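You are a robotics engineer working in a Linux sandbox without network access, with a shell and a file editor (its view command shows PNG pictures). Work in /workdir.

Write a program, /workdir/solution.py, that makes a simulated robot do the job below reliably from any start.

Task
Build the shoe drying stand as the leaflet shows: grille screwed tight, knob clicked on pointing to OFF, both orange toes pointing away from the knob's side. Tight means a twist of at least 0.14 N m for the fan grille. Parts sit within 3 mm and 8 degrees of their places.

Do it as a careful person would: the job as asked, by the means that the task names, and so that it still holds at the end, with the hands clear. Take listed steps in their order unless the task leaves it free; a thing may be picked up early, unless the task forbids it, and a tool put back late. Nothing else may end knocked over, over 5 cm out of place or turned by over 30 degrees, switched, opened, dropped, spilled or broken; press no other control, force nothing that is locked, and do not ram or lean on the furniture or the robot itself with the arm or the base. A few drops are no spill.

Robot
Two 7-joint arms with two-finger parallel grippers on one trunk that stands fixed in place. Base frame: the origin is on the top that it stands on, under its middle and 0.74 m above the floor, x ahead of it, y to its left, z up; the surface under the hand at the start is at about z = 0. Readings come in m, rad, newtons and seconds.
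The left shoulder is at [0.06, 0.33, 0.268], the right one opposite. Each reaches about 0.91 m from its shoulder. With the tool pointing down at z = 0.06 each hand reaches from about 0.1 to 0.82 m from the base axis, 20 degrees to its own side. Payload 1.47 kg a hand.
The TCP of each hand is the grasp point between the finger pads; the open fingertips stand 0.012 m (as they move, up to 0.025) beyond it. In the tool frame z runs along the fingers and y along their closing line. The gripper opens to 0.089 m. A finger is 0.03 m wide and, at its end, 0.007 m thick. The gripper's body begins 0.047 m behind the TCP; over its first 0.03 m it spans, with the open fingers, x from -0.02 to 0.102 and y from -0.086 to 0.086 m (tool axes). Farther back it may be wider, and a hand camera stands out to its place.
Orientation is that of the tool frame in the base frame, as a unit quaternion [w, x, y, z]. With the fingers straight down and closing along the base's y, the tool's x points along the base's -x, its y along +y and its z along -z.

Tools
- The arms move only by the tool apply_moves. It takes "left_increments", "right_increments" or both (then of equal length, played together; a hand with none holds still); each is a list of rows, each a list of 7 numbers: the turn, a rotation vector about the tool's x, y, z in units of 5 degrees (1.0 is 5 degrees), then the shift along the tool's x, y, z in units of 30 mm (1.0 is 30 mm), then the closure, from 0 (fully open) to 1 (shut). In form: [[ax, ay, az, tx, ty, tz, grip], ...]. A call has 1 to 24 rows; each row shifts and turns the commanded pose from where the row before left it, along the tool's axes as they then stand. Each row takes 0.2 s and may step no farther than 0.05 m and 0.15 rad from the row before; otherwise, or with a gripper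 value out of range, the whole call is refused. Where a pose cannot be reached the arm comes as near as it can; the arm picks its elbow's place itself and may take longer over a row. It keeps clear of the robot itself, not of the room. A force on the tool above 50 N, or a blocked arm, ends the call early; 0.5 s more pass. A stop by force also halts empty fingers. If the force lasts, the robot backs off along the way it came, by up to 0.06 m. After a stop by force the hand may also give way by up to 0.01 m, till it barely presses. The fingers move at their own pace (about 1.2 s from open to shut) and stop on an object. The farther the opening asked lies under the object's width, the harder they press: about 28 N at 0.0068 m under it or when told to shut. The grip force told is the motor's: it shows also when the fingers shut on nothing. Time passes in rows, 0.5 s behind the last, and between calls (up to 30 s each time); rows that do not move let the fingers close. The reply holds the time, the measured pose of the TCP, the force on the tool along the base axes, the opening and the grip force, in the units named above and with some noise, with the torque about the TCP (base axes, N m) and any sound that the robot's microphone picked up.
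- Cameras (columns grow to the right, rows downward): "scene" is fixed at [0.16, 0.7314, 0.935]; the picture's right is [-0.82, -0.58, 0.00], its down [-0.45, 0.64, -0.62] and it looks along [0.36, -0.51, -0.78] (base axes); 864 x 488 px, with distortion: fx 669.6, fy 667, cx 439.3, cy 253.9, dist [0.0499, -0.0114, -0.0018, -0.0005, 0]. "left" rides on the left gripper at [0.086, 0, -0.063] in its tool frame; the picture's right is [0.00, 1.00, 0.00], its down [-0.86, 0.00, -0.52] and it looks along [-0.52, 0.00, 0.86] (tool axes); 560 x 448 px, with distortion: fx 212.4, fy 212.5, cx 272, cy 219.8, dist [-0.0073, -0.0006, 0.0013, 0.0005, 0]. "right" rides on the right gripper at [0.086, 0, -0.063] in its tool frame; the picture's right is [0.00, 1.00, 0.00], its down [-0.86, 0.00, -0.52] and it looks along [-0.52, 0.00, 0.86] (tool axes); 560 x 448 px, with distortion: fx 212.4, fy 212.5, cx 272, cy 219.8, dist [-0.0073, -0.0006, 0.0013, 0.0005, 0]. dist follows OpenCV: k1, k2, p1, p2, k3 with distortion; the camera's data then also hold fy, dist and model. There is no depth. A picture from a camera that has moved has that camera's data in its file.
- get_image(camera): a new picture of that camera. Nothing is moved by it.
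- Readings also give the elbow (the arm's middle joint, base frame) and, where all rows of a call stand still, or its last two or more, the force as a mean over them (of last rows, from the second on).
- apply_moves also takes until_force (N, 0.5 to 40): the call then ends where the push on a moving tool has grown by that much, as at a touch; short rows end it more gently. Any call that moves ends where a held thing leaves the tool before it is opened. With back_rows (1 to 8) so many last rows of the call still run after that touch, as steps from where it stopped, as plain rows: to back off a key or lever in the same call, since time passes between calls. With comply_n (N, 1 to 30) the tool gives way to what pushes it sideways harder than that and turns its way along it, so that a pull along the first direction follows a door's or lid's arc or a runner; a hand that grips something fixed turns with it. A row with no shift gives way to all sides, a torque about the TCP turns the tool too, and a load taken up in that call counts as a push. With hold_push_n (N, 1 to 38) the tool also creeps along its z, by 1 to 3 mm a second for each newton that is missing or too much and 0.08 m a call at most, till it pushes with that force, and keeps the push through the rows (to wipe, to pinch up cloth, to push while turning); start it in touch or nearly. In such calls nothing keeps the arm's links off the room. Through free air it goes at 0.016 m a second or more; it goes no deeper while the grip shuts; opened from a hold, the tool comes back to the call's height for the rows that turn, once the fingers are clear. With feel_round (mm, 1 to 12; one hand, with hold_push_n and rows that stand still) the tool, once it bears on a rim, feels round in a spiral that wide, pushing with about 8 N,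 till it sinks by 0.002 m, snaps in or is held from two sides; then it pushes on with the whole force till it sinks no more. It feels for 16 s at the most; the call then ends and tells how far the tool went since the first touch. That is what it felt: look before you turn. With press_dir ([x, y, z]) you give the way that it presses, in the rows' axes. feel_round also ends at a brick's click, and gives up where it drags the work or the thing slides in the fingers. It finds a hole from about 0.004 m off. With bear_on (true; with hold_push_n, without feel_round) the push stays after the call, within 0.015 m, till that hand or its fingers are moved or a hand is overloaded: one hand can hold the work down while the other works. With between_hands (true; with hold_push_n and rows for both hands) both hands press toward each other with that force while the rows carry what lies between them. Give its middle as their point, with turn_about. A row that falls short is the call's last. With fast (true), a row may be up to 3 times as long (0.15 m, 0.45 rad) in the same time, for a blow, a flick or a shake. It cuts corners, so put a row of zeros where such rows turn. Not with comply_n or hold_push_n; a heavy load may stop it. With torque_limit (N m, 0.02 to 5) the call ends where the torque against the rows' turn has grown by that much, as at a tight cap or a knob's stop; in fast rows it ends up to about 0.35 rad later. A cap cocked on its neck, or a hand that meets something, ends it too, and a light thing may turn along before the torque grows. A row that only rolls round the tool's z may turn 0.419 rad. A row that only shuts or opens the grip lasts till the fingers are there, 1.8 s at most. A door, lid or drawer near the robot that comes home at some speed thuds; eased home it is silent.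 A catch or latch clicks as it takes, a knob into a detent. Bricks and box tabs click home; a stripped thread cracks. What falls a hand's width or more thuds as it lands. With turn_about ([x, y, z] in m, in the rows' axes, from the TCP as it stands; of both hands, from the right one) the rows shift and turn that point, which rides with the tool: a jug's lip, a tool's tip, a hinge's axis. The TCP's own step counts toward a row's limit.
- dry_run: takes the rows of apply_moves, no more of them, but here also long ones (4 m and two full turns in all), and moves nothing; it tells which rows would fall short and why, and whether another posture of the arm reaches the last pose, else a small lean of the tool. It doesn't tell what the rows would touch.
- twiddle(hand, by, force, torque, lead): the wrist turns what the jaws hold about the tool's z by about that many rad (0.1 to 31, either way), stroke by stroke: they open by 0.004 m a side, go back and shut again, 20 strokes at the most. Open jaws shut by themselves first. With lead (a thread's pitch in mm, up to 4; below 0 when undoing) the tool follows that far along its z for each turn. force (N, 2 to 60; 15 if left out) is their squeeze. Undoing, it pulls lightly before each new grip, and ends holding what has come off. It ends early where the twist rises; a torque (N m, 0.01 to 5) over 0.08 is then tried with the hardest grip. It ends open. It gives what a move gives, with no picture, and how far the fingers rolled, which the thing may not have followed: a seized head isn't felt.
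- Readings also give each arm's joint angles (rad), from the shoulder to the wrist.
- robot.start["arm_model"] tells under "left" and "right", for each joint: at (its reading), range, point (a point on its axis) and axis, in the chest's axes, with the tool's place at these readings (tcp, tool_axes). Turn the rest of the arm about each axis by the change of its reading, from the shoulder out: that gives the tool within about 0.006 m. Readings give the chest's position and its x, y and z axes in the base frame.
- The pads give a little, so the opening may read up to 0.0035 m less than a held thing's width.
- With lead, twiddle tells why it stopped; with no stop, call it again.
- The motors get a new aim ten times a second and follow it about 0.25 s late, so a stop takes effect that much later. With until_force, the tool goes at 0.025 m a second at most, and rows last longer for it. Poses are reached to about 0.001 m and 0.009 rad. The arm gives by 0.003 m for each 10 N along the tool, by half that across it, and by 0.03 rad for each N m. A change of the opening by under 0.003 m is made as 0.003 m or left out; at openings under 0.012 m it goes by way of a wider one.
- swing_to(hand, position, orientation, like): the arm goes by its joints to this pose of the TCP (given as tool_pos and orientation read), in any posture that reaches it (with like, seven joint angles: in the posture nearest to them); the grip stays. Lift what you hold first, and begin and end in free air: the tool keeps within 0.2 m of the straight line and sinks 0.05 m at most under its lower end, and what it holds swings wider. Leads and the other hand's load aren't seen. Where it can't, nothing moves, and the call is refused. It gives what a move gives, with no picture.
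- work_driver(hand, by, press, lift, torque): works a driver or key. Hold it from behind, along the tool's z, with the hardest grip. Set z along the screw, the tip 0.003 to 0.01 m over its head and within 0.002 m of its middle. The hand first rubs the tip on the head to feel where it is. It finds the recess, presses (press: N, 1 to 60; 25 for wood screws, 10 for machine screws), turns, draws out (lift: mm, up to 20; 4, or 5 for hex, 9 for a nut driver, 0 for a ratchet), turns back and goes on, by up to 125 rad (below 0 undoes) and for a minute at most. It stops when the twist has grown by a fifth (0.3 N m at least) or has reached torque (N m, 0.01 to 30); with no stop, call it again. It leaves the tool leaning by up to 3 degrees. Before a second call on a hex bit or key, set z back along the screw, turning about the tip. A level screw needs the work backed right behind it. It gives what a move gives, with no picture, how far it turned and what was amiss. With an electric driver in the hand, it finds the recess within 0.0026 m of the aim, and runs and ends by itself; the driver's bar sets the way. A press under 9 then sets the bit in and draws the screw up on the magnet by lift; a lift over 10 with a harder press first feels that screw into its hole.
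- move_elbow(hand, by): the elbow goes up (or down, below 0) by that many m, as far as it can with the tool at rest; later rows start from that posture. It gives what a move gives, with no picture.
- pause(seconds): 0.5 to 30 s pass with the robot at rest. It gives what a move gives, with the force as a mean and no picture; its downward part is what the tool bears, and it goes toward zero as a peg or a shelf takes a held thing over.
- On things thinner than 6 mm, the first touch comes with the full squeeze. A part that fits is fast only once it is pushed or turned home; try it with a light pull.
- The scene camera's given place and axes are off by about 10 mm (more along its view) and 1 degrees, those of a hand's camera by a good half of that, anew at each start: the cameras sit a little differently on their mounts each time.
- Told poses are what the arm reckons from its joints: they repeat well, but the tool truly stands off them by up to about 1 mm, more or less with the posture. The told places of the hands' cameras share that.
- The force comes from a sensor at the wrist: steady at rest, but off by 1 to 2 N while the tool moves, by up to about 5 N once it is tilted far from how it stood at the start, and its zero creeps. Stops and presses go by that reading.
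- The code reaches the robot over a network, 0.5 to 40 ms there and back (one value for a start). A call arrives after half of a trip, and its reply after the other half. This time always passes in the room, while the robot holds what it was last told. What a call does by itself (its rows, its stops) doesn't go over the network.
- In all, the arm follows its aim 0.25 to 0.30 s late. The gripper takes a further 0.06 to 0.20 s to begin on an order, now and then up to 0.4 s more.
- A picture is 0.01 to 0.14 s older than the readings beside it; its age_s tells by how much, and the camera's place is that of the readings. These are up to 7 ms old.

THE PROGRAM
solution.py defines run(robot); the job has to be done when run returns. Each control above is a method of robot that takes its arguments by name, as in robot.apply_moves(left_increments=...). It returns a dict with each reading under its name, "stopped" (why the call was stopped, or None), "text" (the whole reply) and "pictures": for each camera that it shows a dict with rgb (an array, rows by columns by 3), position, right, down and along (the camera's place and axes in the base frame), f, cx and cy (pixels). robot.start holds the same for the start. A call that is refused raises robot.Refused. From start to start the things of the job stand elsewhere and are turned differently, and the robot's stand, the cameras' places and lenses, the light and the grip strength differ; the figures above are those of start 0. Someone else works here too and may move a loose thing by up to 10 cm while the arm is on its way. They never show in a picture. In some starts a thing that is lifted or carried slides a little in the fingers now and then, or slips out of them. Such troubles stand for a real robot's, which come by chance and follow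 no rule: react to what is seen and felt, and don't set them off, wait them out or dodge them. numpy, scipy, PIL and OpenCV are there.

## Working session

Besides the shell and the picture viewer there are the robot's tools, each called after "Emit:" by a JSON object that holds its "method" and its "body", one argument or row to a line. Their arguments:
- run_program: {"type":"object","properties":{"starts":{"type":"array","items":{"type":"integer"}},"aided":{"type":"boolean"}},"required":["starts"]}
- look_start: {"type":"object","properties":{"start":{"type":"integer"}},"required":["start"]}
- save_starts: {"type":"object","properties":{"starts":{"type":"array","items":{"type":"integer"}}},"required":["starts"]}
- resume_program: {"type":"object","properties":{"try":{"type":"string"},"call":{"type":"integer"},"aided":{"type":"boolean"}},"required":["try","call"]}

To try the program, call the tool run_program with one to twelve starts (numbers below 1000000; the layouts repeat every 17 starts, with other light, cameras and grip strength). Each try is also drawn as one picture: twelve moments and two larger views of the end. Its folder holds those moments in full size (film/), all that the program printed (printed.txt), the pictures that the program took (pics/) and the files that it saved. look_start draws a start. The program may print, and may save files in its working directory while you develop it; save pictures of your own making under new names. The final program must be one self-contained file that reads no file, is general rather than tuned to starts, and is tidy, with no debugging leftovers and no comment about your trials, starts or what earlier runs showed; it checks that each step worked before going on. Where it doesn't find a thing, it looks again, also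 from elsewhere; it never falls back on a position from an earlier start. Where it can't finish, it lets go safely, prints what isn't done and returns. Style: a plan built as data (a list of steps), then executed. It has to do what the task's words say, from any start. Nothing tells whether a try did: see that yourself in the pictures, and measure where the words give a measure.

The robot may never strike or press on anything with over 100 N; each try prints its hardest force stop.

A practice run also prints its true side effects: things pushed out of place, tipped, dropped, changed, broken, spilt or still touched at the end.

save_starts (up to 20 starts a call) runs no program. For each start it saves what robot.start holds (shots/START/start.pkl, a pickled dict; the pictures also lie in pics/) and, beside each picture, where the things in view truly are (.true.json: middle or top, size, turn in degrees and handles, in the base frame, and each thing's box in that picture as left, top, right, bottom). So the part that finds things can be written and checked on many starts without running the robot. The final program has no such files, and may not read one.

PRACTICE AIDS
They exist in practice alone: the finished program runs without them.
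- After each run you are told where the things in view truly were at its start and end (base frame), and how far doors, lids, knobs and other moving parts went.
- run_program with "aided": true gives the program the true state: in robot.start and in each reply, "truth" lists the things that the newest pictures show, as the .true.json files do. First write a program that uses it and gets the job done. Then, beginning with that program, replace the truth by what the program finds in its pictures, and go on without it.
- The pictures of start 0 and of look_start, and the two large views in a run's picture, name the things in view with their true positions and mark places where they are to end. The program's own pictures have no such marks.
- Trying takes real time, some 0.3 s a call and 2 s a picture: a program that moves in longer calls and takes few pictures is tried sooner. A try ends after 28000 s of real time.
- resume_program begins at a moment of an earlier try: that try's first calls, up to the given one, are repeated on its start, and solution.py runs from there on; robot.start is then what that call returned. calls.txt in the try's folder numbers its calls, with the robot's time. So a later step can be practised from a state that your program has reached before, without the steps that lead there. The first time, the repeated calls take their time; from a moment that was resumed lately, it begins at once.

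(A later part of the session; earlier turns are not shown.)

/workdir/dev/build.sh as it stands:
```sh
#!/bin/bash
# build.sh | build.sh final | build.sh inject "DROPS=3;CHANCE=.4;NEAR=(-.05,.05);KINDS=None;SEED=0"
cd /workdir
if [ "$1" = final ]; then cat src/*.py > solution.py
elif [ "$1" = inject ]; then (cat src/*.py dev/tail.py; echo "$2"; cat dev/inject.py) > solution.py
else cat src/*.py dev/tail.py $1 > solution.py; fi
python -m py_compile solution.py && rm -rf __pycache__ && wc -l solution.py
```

View /tmp/a.png

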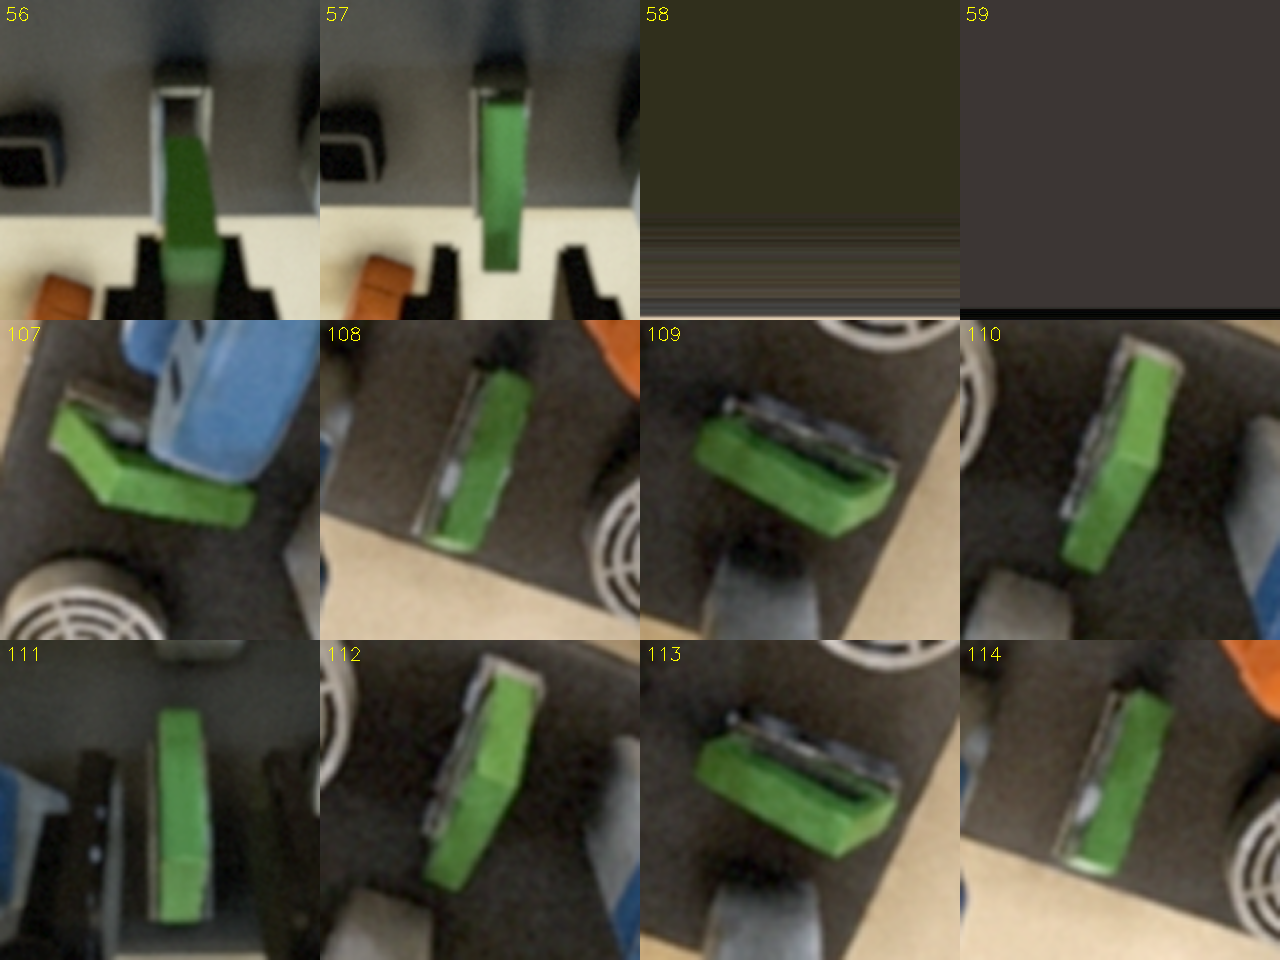

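```bash
cd /workdir && awk '$2>462 && $2<510' runs/033_start40/calls.txt | tr '\n' ';'; dev/build.sh; grep -h SLID runs/0{27,28,29,30,31,32}*/trace.txt | cut -c1-150 | head -60
```

```text
279 462.5 s apply_moves;280 463.5 s apply_moves;281 464.7 s apply_moves;282 464.7 s get_image;283 467.0 s apply_moves;284 468.3 s apply_moves;285 468.3 s get_image;286 469.7 s apply_moves;287 470.9 s apply_moves;288 473.6 s apply_moves;289 474.5 s apply_moves;290 474.5 s get_image;291 475.6 s apply_moves;292 476.5 s apply_moves;293 479.6 s apply_moves;294 481.6 s apply_moves;295 483.1 s apply_moves;296 484.3 s apply_moves;297 485.2 s apply_moves;298 485.3 s get_image;299 487.4 s apply_moves;300 492.6 s apply_moves;301 493.4 s apply_moves;302 496.7 s apply_moves;303 497.7 s swing_to;304 497.8 s dry_run;305 497.8 s dry_run;306 499.1 s apply_moves;307 500.9 s apply_moves;308 502.2 s apply_moves;309 502.3 s get_image;310 505.4 s apply_moves;311 506.8 s apply_moves;312 506.8 s get_image;313 508.2 s apply_moves;314 509.5 s apply_moves;2345 solution.py
    regauge p22 sup=0.79 SLID [-1.4 -0.   0.1  0.   5.7  0.8] err=[ 0.8 -0.5  0.5] yaw=84.3 tilt=175
    regauge p111 sup=0.59 SLID [-9.  -1.   5.6 -0.4  8.2  6.3] err=[ 1.1  2.  -6.4] yaw=-82.1 tilt=7
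    regauge p118 sup=0.72 SLID [ 0.1  0.  -2.2  0.   0.3 -2.5] err=[-0.1  0.4  2.4] yaw=0.1 tilt=0
    regauge p151 sup=0.58 SLID [-0.9 -0.  -1.6  0.   0.4 -0. ] err=[-0.6 -0.4  1.7] yaw=-0.2 tilt=90
    regauge p168 sup=0.80 SLID [ 2.2  0.   0.2 -0.  -2.   0. ] err=[0.6 0.2 0. ] yaw=0.2 tilt=0
    regauge p188 sup=0.56 SLID [-0.9 -0.   1.8 -0.   2.7 -0. ] err=[-0.7  0.6  1.6] yaw=0.0 tilt=1
    regauge p29 sup=0.82 SLID [-0.1  0.  -1.3  0.   0.2 -0. ] err=[ 0.  -0.1  1.4] yaw=-0.3 tilt=1
    regauge p33 sup=0.75 SLID [-0.   0.   1.2  0.  -0.3 -0. ] err=[-0.2  0.1  0.6] yaw=-0.3 tilt=0
    regauge p71 sup=0.67 SLID [-0.   0.   4.2  0.  -0.5 -0. ] err=[-0.7  0.2 -0. ] yaw=0.2 tilt=0
    regauge p79 sup=0.65 SLID [ 0.2  0.   2.3 -0.  -0.4  0. ] err=[-0.  -0.8 -0.1] yaw=0.5 tilt=0
    regauge p103 sup=0.80 SLID [-0.  -0.  -1.4  0.   0.2 -0. ] err=[ 0.1 -0.8  1.6] yaw=0.3 tilt=0
    regauge p66 sup=0.69 SLID [-0.  -0.   1.1 -0.   0.4  0. ] err=[-0.6 -0.7  0.5] yaw=0.0 tilt=0
    regauge p77 sup=0.74 SLID [ 0.  0.  1. -0.  0.  0.] err=[-0.2 -0.8 -0.2] yaw=0.2 tilt=0
    regauge p101 sup=0.86 SLID [ 0.4  0.   3.4  0.  -4.2  0. ] err=[-0.7 -0.5 -0.3] yaw=-0.2 tilt=3
    regauge p17 sup=0.82 SLID [ 1.6  0.   1.4 -0.  -0.6  2.3] err=[ 0.6  0.  -0.5] yaw=0.2 tilt=1
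    regauge p25 sup=0.70 SLID [ 0.2  0.   1.6  0.  -1.3  0. ] err=[ 1.3 -0.2  0.1] yaw=0.1 tilt=1
    regauge p40 sup=0.68 SLID [ 0.6 -0.  -2.9 -0.1 -2.1 -2.9] err=[-0.2 -0.5  0.7] yaw=0.9 tilt=0
    regauge p58 sup=0.73 SLID [ 0.1  0.   1.1 -0.   0.2  0. ] err=[ 0.2 -0.   0.3] yaw=0.0 tilt=0
    regauge p68 sup=0.76 SLID [-0.   0.   4.9  0.  -0.5  0. ] err=[ 0.2 -0.4  0.5] yaw=-0.1 tilt=0
    regauge p84 sup=0.86 SLID [-0.3  0.   1.7 -0.   2.1  0. ] err=[-0.9 -0.4  1.4] yaw=-0.2 tilt=2
    regauge p92 sup=0.80 SLID [-0.   0.   2.5  0.   0.5 -0. ] err=[ 0.6 -0.6  1.1] yaw=0.2 tilt=0
    regauge p83 sup=0.70 SLID [-0.1 -0.  -1.1  0.   0.3 -0. ] err=[-0.   0.3  0.8] yaw=-0.2 tilt=0
    regauge p95 sup=0.83 SLID [ 0.2 -0.  -1.1 -0.  -0.6 -0. ] err=[ 0.7 -0.1  1. ] yaw=0.2 tilt=0
    regauge p22 sup=0.45 SLID [-0.3 -0.  -2.9 -0.   1.   0. ] err=[-1.5  0.8  1.5] yaw=0 tilt=3
    regauge p58 sup=0.63 SLID [ 0.1  0.   2.2 -0.  -0.1  0. ] err=[0.4 0.1 0.2] yaw=0.3 tilt=0
    regauge p86 sup=0.63 SLID [-0.2 -0.  -2.  -0.   0.8 -0. ] err=[-0.9  0.4  1.2] yaw=-0.1 tilt=0
    regauge p23 sup=0.86 SLID [-0.2 -0.  -2.4 -0.   1.  -0. ] err=[-0.5  0.3  2.1] yaw=-0.0 tilt=0
    regauge p27 sup=0.84 SLID [-1.3 -0.  -0.5  0.   1.2  0. ] err=[-1.2 -0.2 -0.1] yaw=0.0 tilt=0
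    regauge p56 sup=0.70 SLID [-0.1 -0.   1.5 -0.  -0.2 -0. ] err=[-0.2 -0.4  0.9] yaw=0.2 tilt=0
    regauge p74 sup=0.68 SLID [-0.2 -0.  -1.2 -0.  -0.4 -0. ] err=[-0.1 -0.6  2. ] yaw=-0.3 tilt=0
    regauge p86 sup=0.82 SLID [ 0.4  0.  -1.7  0.  -0.9  0. ] err=[-0.6 -0.7  2.2] yaw=-0.3 tilt=0
    regauge p90 sup=0.82 SLID [-0.2  0.  -1.8 -0.   1.   0. ] err=[-0.6  0.9  2.1] yaw=0.2 tilt=0
    regauge p94 sup=0.71 SLID [-0.3 -0.  -2.   0.   1.2  0. ] err=[0.3 0.5 1.5] yaw=0.1 tilt=0
    regauge p31 sup=0.79 SLID [ 0.1  0.   3.7 -0.  -0.1  0. ] err=[-0.6 -1.   1.6] yaw=-0.0 tilt=0
    regauge p72 sup=0.54 SLID [-0.   0.   5.5 -0.  -1.4 -0. ] err=[-1.2 -0.5 -0.5] yaw=0.1 tilt=0
    regauge p17 sup=0.85 SLID [-0.2  0.1  4.6  0.   0.7  0. ] err=[-0.4 -2.2  1.9] yaw=-0.0 tilt=2
    regauge p56 sup=0.77 SLID [-0.7  0.  -2.1 -0.   3.5  0. ] err=[ 0.6 -1.5  2.9] yaw=0.2 tilt=0
    regauge p64 sup=0.70 SLID [ 0.1 -0.  -1.9 -0.  -0.1 -0. ] err=[-0.1 -0.1  1.8] yaw=0.4 tilt=0
    regauge p68 sup=0.56 SLID [ 0.1  0.  -1.6 -0.   0.2  0. ] err=[-1.3 -0.9  0.8] yaw=0.1 tilt=0
    regauge p76 sup=0.62 SLID [-0.2  0.  -0.9  0.   0.1 -0. ] err=[-0.2 -0.5  1.5] yaw=-0.6 tilt=0
    regauge p80 sup=0.54 SLID [-0.4 -0.  -0.6 -0.   0.4 -0. ] err=[-1.6 -0.2  0.6] yaw=-0.3 tilt=0
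    regauge p88 sup=0.81 SLID [ 2.  -0.   1.9  0.  -6.   0. ] err=[-0.7  1.2  1.2] yaw=-0.2 tilt=5
    regauge p109 sup=0.62 SLID [ 0.3 -0.  -1.2  0.  -1.  -0. ] err=[-1.5  1.6  1.5] yaw=0.2 tilt=99
    regauge p17 sup=0.57 SLID [ 0.2  0.  -1.8 -0.   0.1 -0. ] err=[-1.4 -1.   1.9] yaw=0 tilt=1
    regauge p39 sup=0.60 SLID [-10.9  -0.   11.5  -0.   -4.9   0. ] err=[ -3.3  -5.4 -16.1] yaw=0.3 tilt=0
    regauge p79 sup=0.62 SLID [-0.  -0.  -1.3  0.   0.4 -0. ] err=[-1.5 -0.2  1.4] yaw=-0.4 tilt=0
    regauge p83 sup=0.62 SLID [ 0.  -0.  -1.   0.   0.6  0. ] err=[-2.   0.3  1.3] yaw=0.2 tilt=0
    regauge p95 sup=0.81 SLID [ 0.2  0.  -1.7  0.  -0.8 -0. ] err=[-0.8 -0.5  1.9] yaw=0.2 tilt=0
    regauge p99 sup=0.79 SLID [-0.3 -0.  -1.9  0.   1.3  0. ] err=[-0.9 -0.8  1.6] yaw=0.2 tilt=0
    regauge p103 sup=0.74 SLID [-0.2 -0.  -1.8  0.   0.6 -0. ] err=[-0.6 -0.2  1.5] yaw=0.5 tilt=0
    regauge p74 sup=0.69 SLID [-0.1  0.   0.8  0.  -0.1 -0. ] err=[ 0.  -1.1 -0.3] yaw=0.2 tilt=0
    regauge p106 sup=0.69 SLID [ 0.1 -0.  -1.3 -0.  -0.3 -0. ] err=[-1.  -0.3  1.1] yaw=0.2 tilt=0
    regauge p59 sup=0.68 SLID [ 0.3 -0.  -1.5 -0.  -0.3  0. ] err=[ 0.4 -0.   1.3] yaw=0 tilt=0
    regauge p72 sup=0.76 SLID [-0.2 -0.   1.8  0.   1.3  0. ] err=[-0.7  0.1  1. ] yaw=0.2 tilt=0
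    regauge p106 sup=0.80 SLID [ 1.3 -0.   1.3 -0.  -4.2 -0. ] err=[-0.7 -0.   0.3] yaw=-0.5 tilt=3
    regauge p110 sup=0.73 SLID [-0.1  0.  -1.8  0.   0.5 -0. ] err=[-0.9 -1.2  1.3] yaw=-0.4 tilt=0
    regauge p51 sup=0.83 SLID [-0.1 -0.  -1.7  0.  -0.  -0. ] err=[-1.8  0.1 -0.8] yaw=0 tilt=90
    regauge p62 sup=0.40 SLID [-7.8 -0.   3.4  0.   5.3  0. ] err=[-2.5 -0.5 -6.7] yaw=0 tilt=180
    regauge p42 sup=0.69 SLID [ 1.2 -0.   0.4  0.   1.2 -0. ] err=[ 0.3  1.  -0.4] yaw=0 tilt=2
    regauge p109 sup=0.70 SLID [ -1.9   0.3  -0.9   0.1   7.1 -13.1] err=[ 1.7 -1.1 -1.6] yaw=7.8 tilt=90grep: runs/028*/trace.txt: No such file or directory
```

Emit:
{"method": "run_program", "body": {
  "starts": [40],
  "aided": true
}}

```text
start 40: the program ran to its end; ended at 918 s after 577 calls; force stops 0; side effects: none; picture: runs/034_start40/film.png
truly, at the start (base frame, m): drying stand base middle [0.612, 0.025, 0.039], turned -93.0 degrees; long air duct middle [0.504, 0.296, 0.048], turned 66.0 degrees; long air duct middle [0.779, -0.304, 0.048], turned 145.0 degrees; long air duct middle [0.356, 0.315, 0.048], turned 51.0 degrees; long air duct middle [0.859, -0.156, 0.048], turned -134.0 degrees; short air duct middle [0.453, 0.364, 0.036], turned 159.0 degrees; shoe nozzle middle [0.476, 0.153, 0.029], turned 21.0 degrees; glove paddle middle [0.655, 0.343, 0.04], turned 175.0 degrees; short air duct middle [0.807, -0.033, 0.036], turned 153.0 degrees; shoe nozzle middle [0.409, -0.225, 0.029], turned -82.0 degrees; glove paddle middle [0.683, -0.198, 0.04], turned -154.0 degrees; fan wheel middle [0.759, 0.142, 0.017], turned 41.0 degrees; odor filter middle [0.59, -0.288, 0.023], turned 122.0 degrees; fan grille middle [0.405, 0.03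, 0.011], turned 74.0 degrees; timer knob middle [0.414, -0.09, 0.009], turned 171.0 degrees
truly, at the end (base frame, m): drying stand base middle [0.592, 0.019, 0.039], turned -92.0 degrees; long air duct middle [0.555, 0.15, 0.1], turned 88.0 degrees; long air duct middle [0.547, -0.11, 0.1], turned 178.0 degrees; long air duct middle [0.635, -0.045, 0.1], turned 88.0 degrees; long air duct middle [0.639, 0.08, 0.1], turned -91.0 degrees; short air duct middle [0.639, 0.08, 0.168], turned 179.0 degrees; shoe nozzle middle [0.649, -0.044, 0.216], turned -91.0 degrees; glove paddle middle [0.555, 0.151, 0.172], turned 88.0 degrees; short air duct middle [0.635, -0.044, 0.168], turned 179.0 degrees; shoe nozzle middle [0.653, 0.08, 0.216], turned -91.0 degrees; glove paddle middle [0.547, -0.11, 0.172], turned -91.0 degrees; fan wheel middle [0.559, 0.02, 0.069], turned 51.0 degrees; odor filter middle [0.558, 0.092, 0.075], turned 88.0 degrees; fan grille middle [0.56, 0.02, 0.082], turned 122.0 degrees; timer knob middle [0.544, -0.05, 0.061], turned -90.0 degrees
The stand is built.
CHECK worst 1.8 mm 2 deg
elbow 0.32 t=918 cpu 45s calls 576 pics 101
```

```bash
cd /workdir && wc -l src/*.py && cat src/h_build.py
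```

```text
   214 src/a_geometry.py
   203 src/b_kit.py
   191 src/c_arm.py
   363 src/d_sight.py
   104 src/e_room.py
   129 src/e_rummage.py
   325 src/f_plan.py
   266 src/g_watch.py
   456 src/h_build.py
  2251 total


# ---------------------------------------------------------------- the work

IN_FINGERS = np.array([0.0005, 0, 0.01, 0, 0.3, 0])
ASIDE = [(0, 0), (-1.5, 0), (1.5, 0), (0, 1.5), (0, -1.5), (-3, 0), (3, 0)]      # mm, across the tool
TIGHT = 0.22            # N m, with a margin over what the task asks


class Builder(Watcher):
    """The steps of the job. Each does only what is still missing, so that it can be run again after trouble."""

    def __init__(self, robot):
        super().__init__(robot)
        self.planner = Planner(self.arms, self.scene)

    def rehearse(self, hold, move):
        """Make sure by a dry run that the arm gets to the hold, and on to the end of the move."""
        arm, legs, start = hold.arm, [], hold.arm.here
        for stage, load in [(hold, None), (move, hold)][:2 if move else 1]:
            with self.planner.trying(arm, stage.tool):
                legs += [*self.way(arm, start, stage.hover, load), arm.polar(stage.tool)[None]]
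                if not arm.could_follow(legs):
                    raise Trouble(f"the {arm.hand} arm would be in the robot's own way")
            start = arm.within_reach(arm.polar(stage.tool), 0.02)

    def approach(self, hold, move=None):
        """Look at a thing from just above, and go down to it."""
        arm, thing, planned = hold.arm, hold.thing, hold.thing.pose
        self.make_room_for(arm)
        self.rehearse(hold, move)
        with self.planner.trying(arm, hold.tool):
            self.suspect = thing.middle
            self.steer(arm, hold.hover)
            arm.set_opening(hold.opening)
            self.review_near(hold.tool[:3, 3], self.look(arm),
                             aim=self.scene.base if thing in self.scene.seated.values() else thing)
            if thing.upright and not thing.kind.period:
                tool = shift(*(thing.pose - planned)[:3, 3]) @ hold.tool
            else:
                tool = thing.pose @ inverse(planned) @ hold.tool
            if gap(tool, hold.tool)[0] > LEEWAY:
                raise Trouble(f"the {thing.kind.name} has moved")
            arm.lower(tool)

    def take(self, hold, move=None):
        """Grip a thing and see how it sits between the fingers."""
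        arm, thing = hold.arm, hold.thing
        self.approach(hold, move)
        with self.planner.trying(arm, hold.tool):
            arm.set_opening(0)
            if hold.slipped or arm.opening > hold.opening - 0.01:
                arm.set_opening(hold.opening)
                raise Trouble(f"the fingers did not shut rightly on the {thing.kind.name}")
        self.hold = hold
        if arm.opening > hold.width + 0.004:        # held by its corners, it has not turned
            hold.grip = inverse(arm.pose) @ thing.pose
        elif thing.upright and thing is not self.scene.base:
            squared = inverse(thing.pose) @ arm.pose @ hold.grip
            thing.pose = thing.pose @ shift(*squared[:2, 3]) @ turn("z", 0 if thing.kind.round else heading(squared))
            expected = thing.pose
            fit([thing], [self.look(arm)], self.scene.known(thing), (5, 3, 2),
                doubt=np.array([0.002, 0.002, 0, 0, 0, 0.1 * (thing.kind is KNOB)]))
            thing.pose = blend(expected, thing.pose, 0.5)
            hold.grip = inverse(arm.pose) @ thing.pose

    def regauge(self, view):
        """See whether the held part has slid in the fingers."""
        hold, arm, part = self.hold, self.hold.arm, self.hold.thing
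        part.pose = arm.pose @ hold.grip
        trials = [Thing(part.kind, shift(z=-depth) @ part.pose) for depth in np.arange(0, 0.031, 0.003)]
        for trial in trials:
            fit([trial], [view], [], (8, 6, 4, 3, 3, 2), pivot=arm.pose @ shift(z=0.014),
                doubt=IN_FINGERS + [0, 0, 0, 0, 0, 0.4 * (part.kind is KNOB)])
        slid = max(trials, key=lambda trial: support(trial, [view], [])[0] - 4 * gap(trial.pose, part.pose)[0])
        before, after = (view.project(apply(thing.pose, part.kind.shape.points))[0] for thing in (part, slid))
        gain = support(slid, [view], [])[0] - support(part, [view], [])[0]
        if np.linalg.norm(after - before, axis=1).mean() > 1.5 and gain > 0.1:
            part.pose, hold.grip = slid.pose, inverse(arm.pose) @ slid.pose

    def lift(self):
        """Lift the held part a little; one that turns out to be fast is let go."""
        try:
            self.hold.arm.rise(0.02, until_force=9)
        except Trouble as trouble:
            if "force" in str(trouble):
                self.let_go(self.hold.opening)
            raise

    def carry(self, move):
        """Bring the held part over its goal, and look at both."""
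        hold, arm = self.hold, self.hold.arm
        self.lift()
        self.steer(arm, move.hover)
        if hold.slipped:
            raise Trouble(f"the {hold.thing.kind.name} slipped out")
        view = self.look(arm)
        self.regauge(view)
        with self.planner.trying(arm, move.tool):
            self.review_near(move.goal[:3, 3], view, aim=move.seat and self.scene.base)
        return view

    def let_go(self, opening):
        arm, part = self.hold.arm, self.hold.thing
        part.pose = arm.pose @ self.hold.grip
        arm.set_opening(opening)
        self.hold, self.suspect, self.vouched = None, part.middle, set()
        arm.rise(part.top - apply(arm.pose, arm.cloud(opening))[:, 2].min() + HOVER)

    def set_down(self, move):
        """Stand the held part on the table."""
        arm, part = self.hold.arm, self.hold.thing
        turned_over = (self.hold.tool @ self.hold.grip)[2, 2] < 0.98
        self.carry(move)
        if not arm.go(shift(z=0.008) @ move.tool, 0.01, until_force=6)["stopped"]:
            arm.go(shift(z=-0.004) @ move.tool, 0.002, until_force=3)
        self.let_go(self.hold.opening)
        part.pose = shift(*(part.pose - move.goal)[:2, 3]) @ move.goal
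        self.suspect = part.middle
        if turned_over:
            self.take_stock()
        else:
            self.review_near(part.middle, self.look(arm), aim=part)
        self.suspect = None

    def nudge(self, move):
        """Draw a part along under the shut fingertips, and see where it has got to."""
        arm, part = move.hold.arm, move.hold.thing
        offset = (move.goal - part.pose)[:3, 3]
        self.approach(move.hold)
        arm.go(shift(z=part.middle[2] - part.top - 0.008) @ arm.pose, 0.003, until_force=4)
        arm.go(shift(*offset) @ arm.pose, 0.004, until_force=15, hold_push_n=4,
               press_dir=(DOWN @ arm.pose[:3, :3]).tolist())
        part.pose = shift(*(arm.pose - move.hold.tool)[:2, 3]) @ part.pose
        self.suspect = part.middle
        arm.rise(2 * HOVER)
        arm.set_opening(0.05)
        self.take_stock()

    def restage(self, part, keep_clear=()):
        """Bring a part to a better place. If it can't be taken, draw it out, or else move a neighbour."""
        room = Thing(ROOM_TO_WORK, shift(*part.middle[:2]))
        distances = {other: apart(other.middle, part.middle) for other in self.scene.loose}
        for candidate in sorted((other for other in distances if distances[other] < 0.18), key=distances.get):
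            move = self.planner.restaging(candidate, keep_clear if candidate is part else [*keep_clear, room])
            if move:
                self.take(move.hold, move)
                return self.set_down(move)
            move = self.planner.nudging(part) if candidate is part and (part.top < 0.03 or not part.upright) else None
            if move:
                return self.nudge(move)
        self.suspect = part.middle
        self.planner.shunned.clear()
        raise Trouble(f"there is no way to take the {part.kind.name}")

    @staticmethod
    def start_thread(arm):
        """Turn the held part clockwise under a light push, so that its thread takes."""
        arm.play([[0, 0, 2, 0, 0, 0, 1]] * 8, hold_push_n=6, comply_n=3, torque_limit=TIGHT)
        arm.stand(5, hold_push_n=2, comply_n=2)

    def sink(self, arm, tool, seat):
        """Lower the held part into its seat and push it down; tell whether it went in."""
        def height():
            return (arm.pose - tool)[2, 3] / MM

        def on_rim():
            return height() > seat.entry - 3

        for above in (12, 4):
            arm.lower(shift(z=(seat.entry + above) * MM) @ tool)
        arm.go(shift(z=(seat.proud - 1) * MM) @ tool, 0.002, until_force=6)
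        if seat is GRILLE_SEAT and height() < seat.entry + 4:
            self.start_thread(arm)
            return True
        if seat is not GRILLE_SEAT:
            if on_rim():
                arm.push(12, 8)
            if on_rim() and not seat.on:
                arm.stand(3, hold_push_n=14, feel_round=4)
            for force in (14, 21):
                if not on_rim() and (force == 14 or height() > seat.proud + 1.5):
                    arm.push(force, 7 + round(max(height(), 0) / 1.5))
        if height() < max(seat.proud + 4, seat.entry - 6):
            return True
        arm.rise((seat.entry + 15 - height()) * MM)
        return False

    def insert(self, move):
        """Bring the held part to its seat and put it in, trying a little aside if it meets the rim."""
        arm, part, seat, scene = self.hold.arm, self.hold.thing, move.seat, self.scene
        view = self.carry(move)
        move.goal = seat.pose(scene.base) @ turn("z", move.angle)
        if seat.on:
            below = scene.seated[seat.on]
            below.pose = seat.on.pose(scene.base)
            fit([below], [view], scene.known(below), (4, 3, 2), doubt=np.array([0.001, 0.001, 0, 0, 0, 0]))
            move.goal[:2, 3] = below.pose[:2, 3]
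        for each in self.arms:
            each.sounds = ""
        with self.planner.trying(arm, move.tool):
            if not any(self.sink(arm, move.tool @ shift(x * MM, y * MM), seat) for x, y in ASIDE):
                raise Trouble(f"the {seat.name} does not go in")
        felt = (arm.pose - move.tool)[2, 3] / MM
        self.let_go(self.hold.width + (0.006 if seat is FAN_SEAT else 0.012))
        view = self.look(arm)
        self.review([scene.base], [view])
        seen = self.gauge(part, seat, [view]) / MM
        height = np.clip(felt, seen - 3, seen)      # a picture from above tells heights only roughly
        if seat.proud + 2.5 < height < seat.entry - 4:
            height = self.press(part, seat) / MM
        if height > seat.proud + 5:
            raise Trouble(f"the {seat.name} does not sit rightly")
        scene.seated[seat], self.suspect = part, None

    def press(self, part, seat):
        """Press a part down with the shut fingertips, ever harder; tell by how much it then stands too high."""
        holds = self.planner.pressings(part, part.pose[:3, 3], leans=[0])
        if not holds:
            raise Trouble(f"there is no way to press on the {part.kind.name}")
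        arm = holds[0].arm
        self.approach(holds[0])
        arm.go(shift(z=-0.012) @ arm.pose, 0.002, until_force=4)
        for force in (22, 30, 38):
            if "snap" not in arm.sounds:
                arm.stand(14, hold_push_n=force, comply_n=4)
        if seat is KNOB_SEAT and "snap" not in arm.sounds:
            arm.go(shift(z=-0.002) @ arm.pose)      # the arm's give makes a few newtons more of this
        arm.go(shift(z=2 * HOVER) @ arm.pose)
        arm.set_opening(0.05)
        return self.gauge(part, seat, [self.look(arm)])

    @contextlib.contextmanager
    def gripping(self, part):
        """Hold a part that stays in its seat."""
        holds = self.planner.holds(part, Relief(self.scene.obstacles(part)), plain=True)
        if not holds:
            raise Trouble(f"there is no way to get at the {part.kind.name}")
        hold = holds[0]
        self.take(hold)
        try:
            yield hold.arm
        finally:
            self.hold = None
            hold.arm.set_opening(hold.opening)
        hold.arm.rise(0.04)

    def confirm(self, seat, height):
        """A seated part that was gauged has to be mounted anew if it is no longer in."""
        self.suspect = None
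        if height > (seat.proud + 5) * MM:
            self.suspect = self.scene.seated[seat].middle
            self.scene.unseat(seat)
            raise Trouble(f"the {seat.name} does not sit rightly")

    # The steps

    def free_hands(self):
        """After trouble, set down what is still held."""
        if self.hold is None:
            return
        hold, arm, thing = self.hold, self.hold.arm, self.hold.thing
        if thing is self.scene.base or hold.slipped:
            arm.set_opening(hold.opening)
            self.hold, thing.lost, self.suspect = None, True, arm.pose[:3, 3]
            return
        thing.pose = arm.pose @ hold.grip
        hold.tool = arm.pose
        obstacles = self.scene.obstacles(thing)
        spots = self.planner.spots(thing, obstacles)
        for rest in thing.kind.rests:
            for _, pose in fit_for([hold], rest):
                for move in self.planner.puttings(hold, pose, spots, Relief(obstacles)):
                    return self.set_down(move)
        raise Trouble(f"there is no place for the {thing.kind.name}")

    def draw_base_near(self):
        base = self.scene.base
        for _ in range(20):
            if GRILLE_SEAT in self.scene.seated or self.planner.seats_in_reach(np.zeros((1, 3)))[0] > 0.008:
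                return
            offset, in_lane = self.planner.lane()
            if in_lane:
                self.restage(in_lane[0], [Thing(BASE, shift(*offset * share) @ base.pose) for share in (0.5, 1)])
                continue
            length = np.linalg.norm(offset)
            move = self.planner.dragging(offset * min(length + 0.008, 0.1) / length)
            if move is None:
                raise Trouble("there is no way to draw the base near")
            self.drag(move)
        raise Trouble("the base is not within reach")

    def drag(self, move):
        arm, base = move.hold.arm, self.scene.base
        offset = (move.goal - base.pose)[:3, 3]
        self.take(move.hold)
        arm.go(shift(*offset) @ arm.pose, 0.006, until_force=35)
        self.scene.move(base, shift(*((arm.pose @ move.hold.grip) - base.pose)[:2, 3]) @ base.pose)
        arm.set_opening(FULL_OPENING)
        self.hold = None
        arm.rise(0.1)
        view = self.look(arm)
        self.scene.move(base, settle(base, [view], self.scene.known(base))[0].pose)
        self.review_near(base.middle, view, aim=base)
        self.suspect = None

    def lay_out(self):
        """Fetch the parts that will be hard to get at once the stand has grown."""
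        scene = self.scene
        for part in [] if scene.seated else scene.loose:
            seats = [seat for seat in SEATS if seat.kind is part.kind]
            built = [Thing(seat.kind, seat.pose(scene.base)) for seat in SEATS[:SEATS.index(seats[-1])]]
            move = self.planner.mounting(part, seats[-1:], scene.obstacles(*scene.loose) + built) or (
                self.planner.mounting(part, seats[:-1], scene.obstacles(*scene.loose) + [
                    thing for thing in built if thing.kind is not part.kind]))
            if move is None or move.hold.cost > 1.5:
                self.restage(part)

    def mount(self, *seats):
        for count in itertools.count():
            waiting = [seat for seat in seats if seat not in self.scene.seated]
            if not waiting:
                return
            if count > 6 * len(seats):
                raise Trouble(f"the {waiting[0].name} can't be brought to its seat")
            parts = [part for part in self.scene.loose if part.kind is waiting[0].kind]
            moves = [self.planner.mounting(part, waiting, self.scene.obstacles(part)) for part in parts]
            if any(moves):
                move = min(filter(None, moves), key=lambda move: move.cost)
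                self.take(move.hold, move)
                self.insert(move)
            else:
                self.restage(parts[0])

    def screw_tight(self, seat):
        if seat in self.scene.fastened:
            return
        part = self.scene.seated[seat]
        with self.gripping(part) as arm:
            self.start_thread(arm)
            replies = (arm.command("twiddle", hand=arm.hand, by=15, force=20, torque=TIGHT, lead=3) for _ in range(2))
            tight = any("torque" in (reply["stopped"] or "") for reply in replies)
        height = self.gauge(part, seat, [self.look(arm)])
        self.confirm(seat, height)
        if not tight or height > 0.003:
            raise Trouble(f"the {seat.name} is not screwed down")
        self.scene.fastened.add(seat)

    def point_to_off(self, seat):
        part = self.scene.seated[seat]

        def error():
            return heading(inverse(seat.pose(self.scene.base)) @ part.pose)

        for _ in range(4):
            if abs(error()) < 3.5:
                return
            with self.gripping(part) as arm:
                arm.go(part.pose @ turn("z", -error()) @ inverse(part.pose) @ arm.pose, torque_limit=0.3)
                part.pose = part.pose @ turn("z", -error())
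            self.confirm(seat, self.gauge(part, seat, [self.look(arm)]))
        raise Trouble(f"the {seat.name} does not point to OFF")

    def click_home(self, seat):
        def clicked():
            return seat in self.scene.fastened or any("snap" in arm.sounds for arm in self.arms)

        if not clicked():
            self.confirm(seat, self.press(self.scene.seated[seat], seat))
        if not clicked():
            raise Trouble(f"the {seat.name} has not clicked home")
        self.scene.fastened.add(seat)

    def inspect(self):
        """Look at the stand from all round to see that what is only plugged in is still there.
        Each stack is judged by its top, since that hides how high the parts under it stand."""
        scene = self.scene
        views = self.look_at(scene.base.middle, height=0.3)
        self.review([scene.base], views)
        self.insist_on([scene.base])
        for seat in reversed(SEATS[SEATS.index(FILTER_SEAT):]):
            part, covered = scene.seated[seat], any(other.on is seat for other in scene.seated)
            if not covered and self.gauge(part, seat, views) > seat.entry / 2 * MM:
                self.suspect = part.middle
                scene.unseat(seat)
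        if len(scene.seated) < len(SEATS):
            raise Trouble("a part is no longer in its seat")

    def stand_clear(self):
        for arm in self.arms:
            self.park(arm)
        for arm in self.arms:
            with contextlib.suppress(*self.troubles):
                self.steer(arm, self.station(arm, *AT_REST))

    def withdraw(self):
        """Give up: set down what is held, if need be right below, and take the hands away."""
            self.free_hands()
        with contextlib.suppress(*self.troubles):
            if self.hold:
                arm = self.hold.arm
                arm.go(shift(z=-arm.pose[2, 3]) @ arm.pose, until_force=3)
                self.let_go(self.hold.opening)
        for arm in self.arms:
            with contextlib.suppress(*self.troubles):
                self.park(arm)


@dataclass
class Step:
    aim: str
    action: callable
    seats: list = ()


PLAN = [
    Step("have both hands free", Builder.free_hands),
    Step("find the base and all parts", Builder.take_stock),
    Step("have the base within reach", Builder.draw_base_near),
    Step("lay out the parts that are hard to get at", Builder.lay_out),
    Step("put the fan wheel on its pin", Builder.mount, [FAN_SEAT]),
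    Step("set the grille on the housing", Builder.mount, [GRILLE_SEAT]),
    Step("screw the grille tight", Builder.screw_tight, [GRILLE_SEAT]),
    Step("set the knob on its shaft", Builder.mount, [KNOB_SEAT]),
    Step("point the knob to OFF", Builder.point_to_off, [KNOB_SEAT]),
    Step("click the knob on", Builder.click_home, [KNOB_SEAT]),
    Step("see that the knob still points to OFF", Builder.point_to_off, [KNOB_SEAT]),
    Step("put the filter in its slot", Builder.mount, [FILTER_SEAT]),
    Step("put the long ducts on the base", Builder.mount, REAR_SEATS + FRONT_SEATS),
    Step("put the short ducts on the rear long ducts", Builder.mount, SHORT_SEATS),
    Step("put the nozzles on the short ducts, toes away from the knob's side", Builder.mount, NOZZLE_SEATS),
    Step("put the paddles on the front long ducts", Builder.mount, PADDLE_SEATS),
    Step("check the stand", Builder.inspect),
    Step("take the hands away", Builder.stand_clear),
]
TRIES_PER_STEP = 8


def run(robot):
    builder, setbacks, number = Builder(robot), collections.Counter(), 0
    while number < len(PLAN):
        step = PLAN[number]
        try:
            step.action(builder, *step.seats)
            number += 1
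        except Exception as trouble:        # a failed check, a refused call or a fit that broke down
            print(f"Trouble at '{step.aim}': {trouble}")
            progress = number, len(builder.scene.seated)
            setbacks[progress] += 1
            if setbacks[progress] >= TRIES_PER_STEP:
                builder.withdraw()
                print("Not done:", "; ".join(step.aim for step in PLAN[number:]))
                return
            number = 0
    print("The stand is built.")
```

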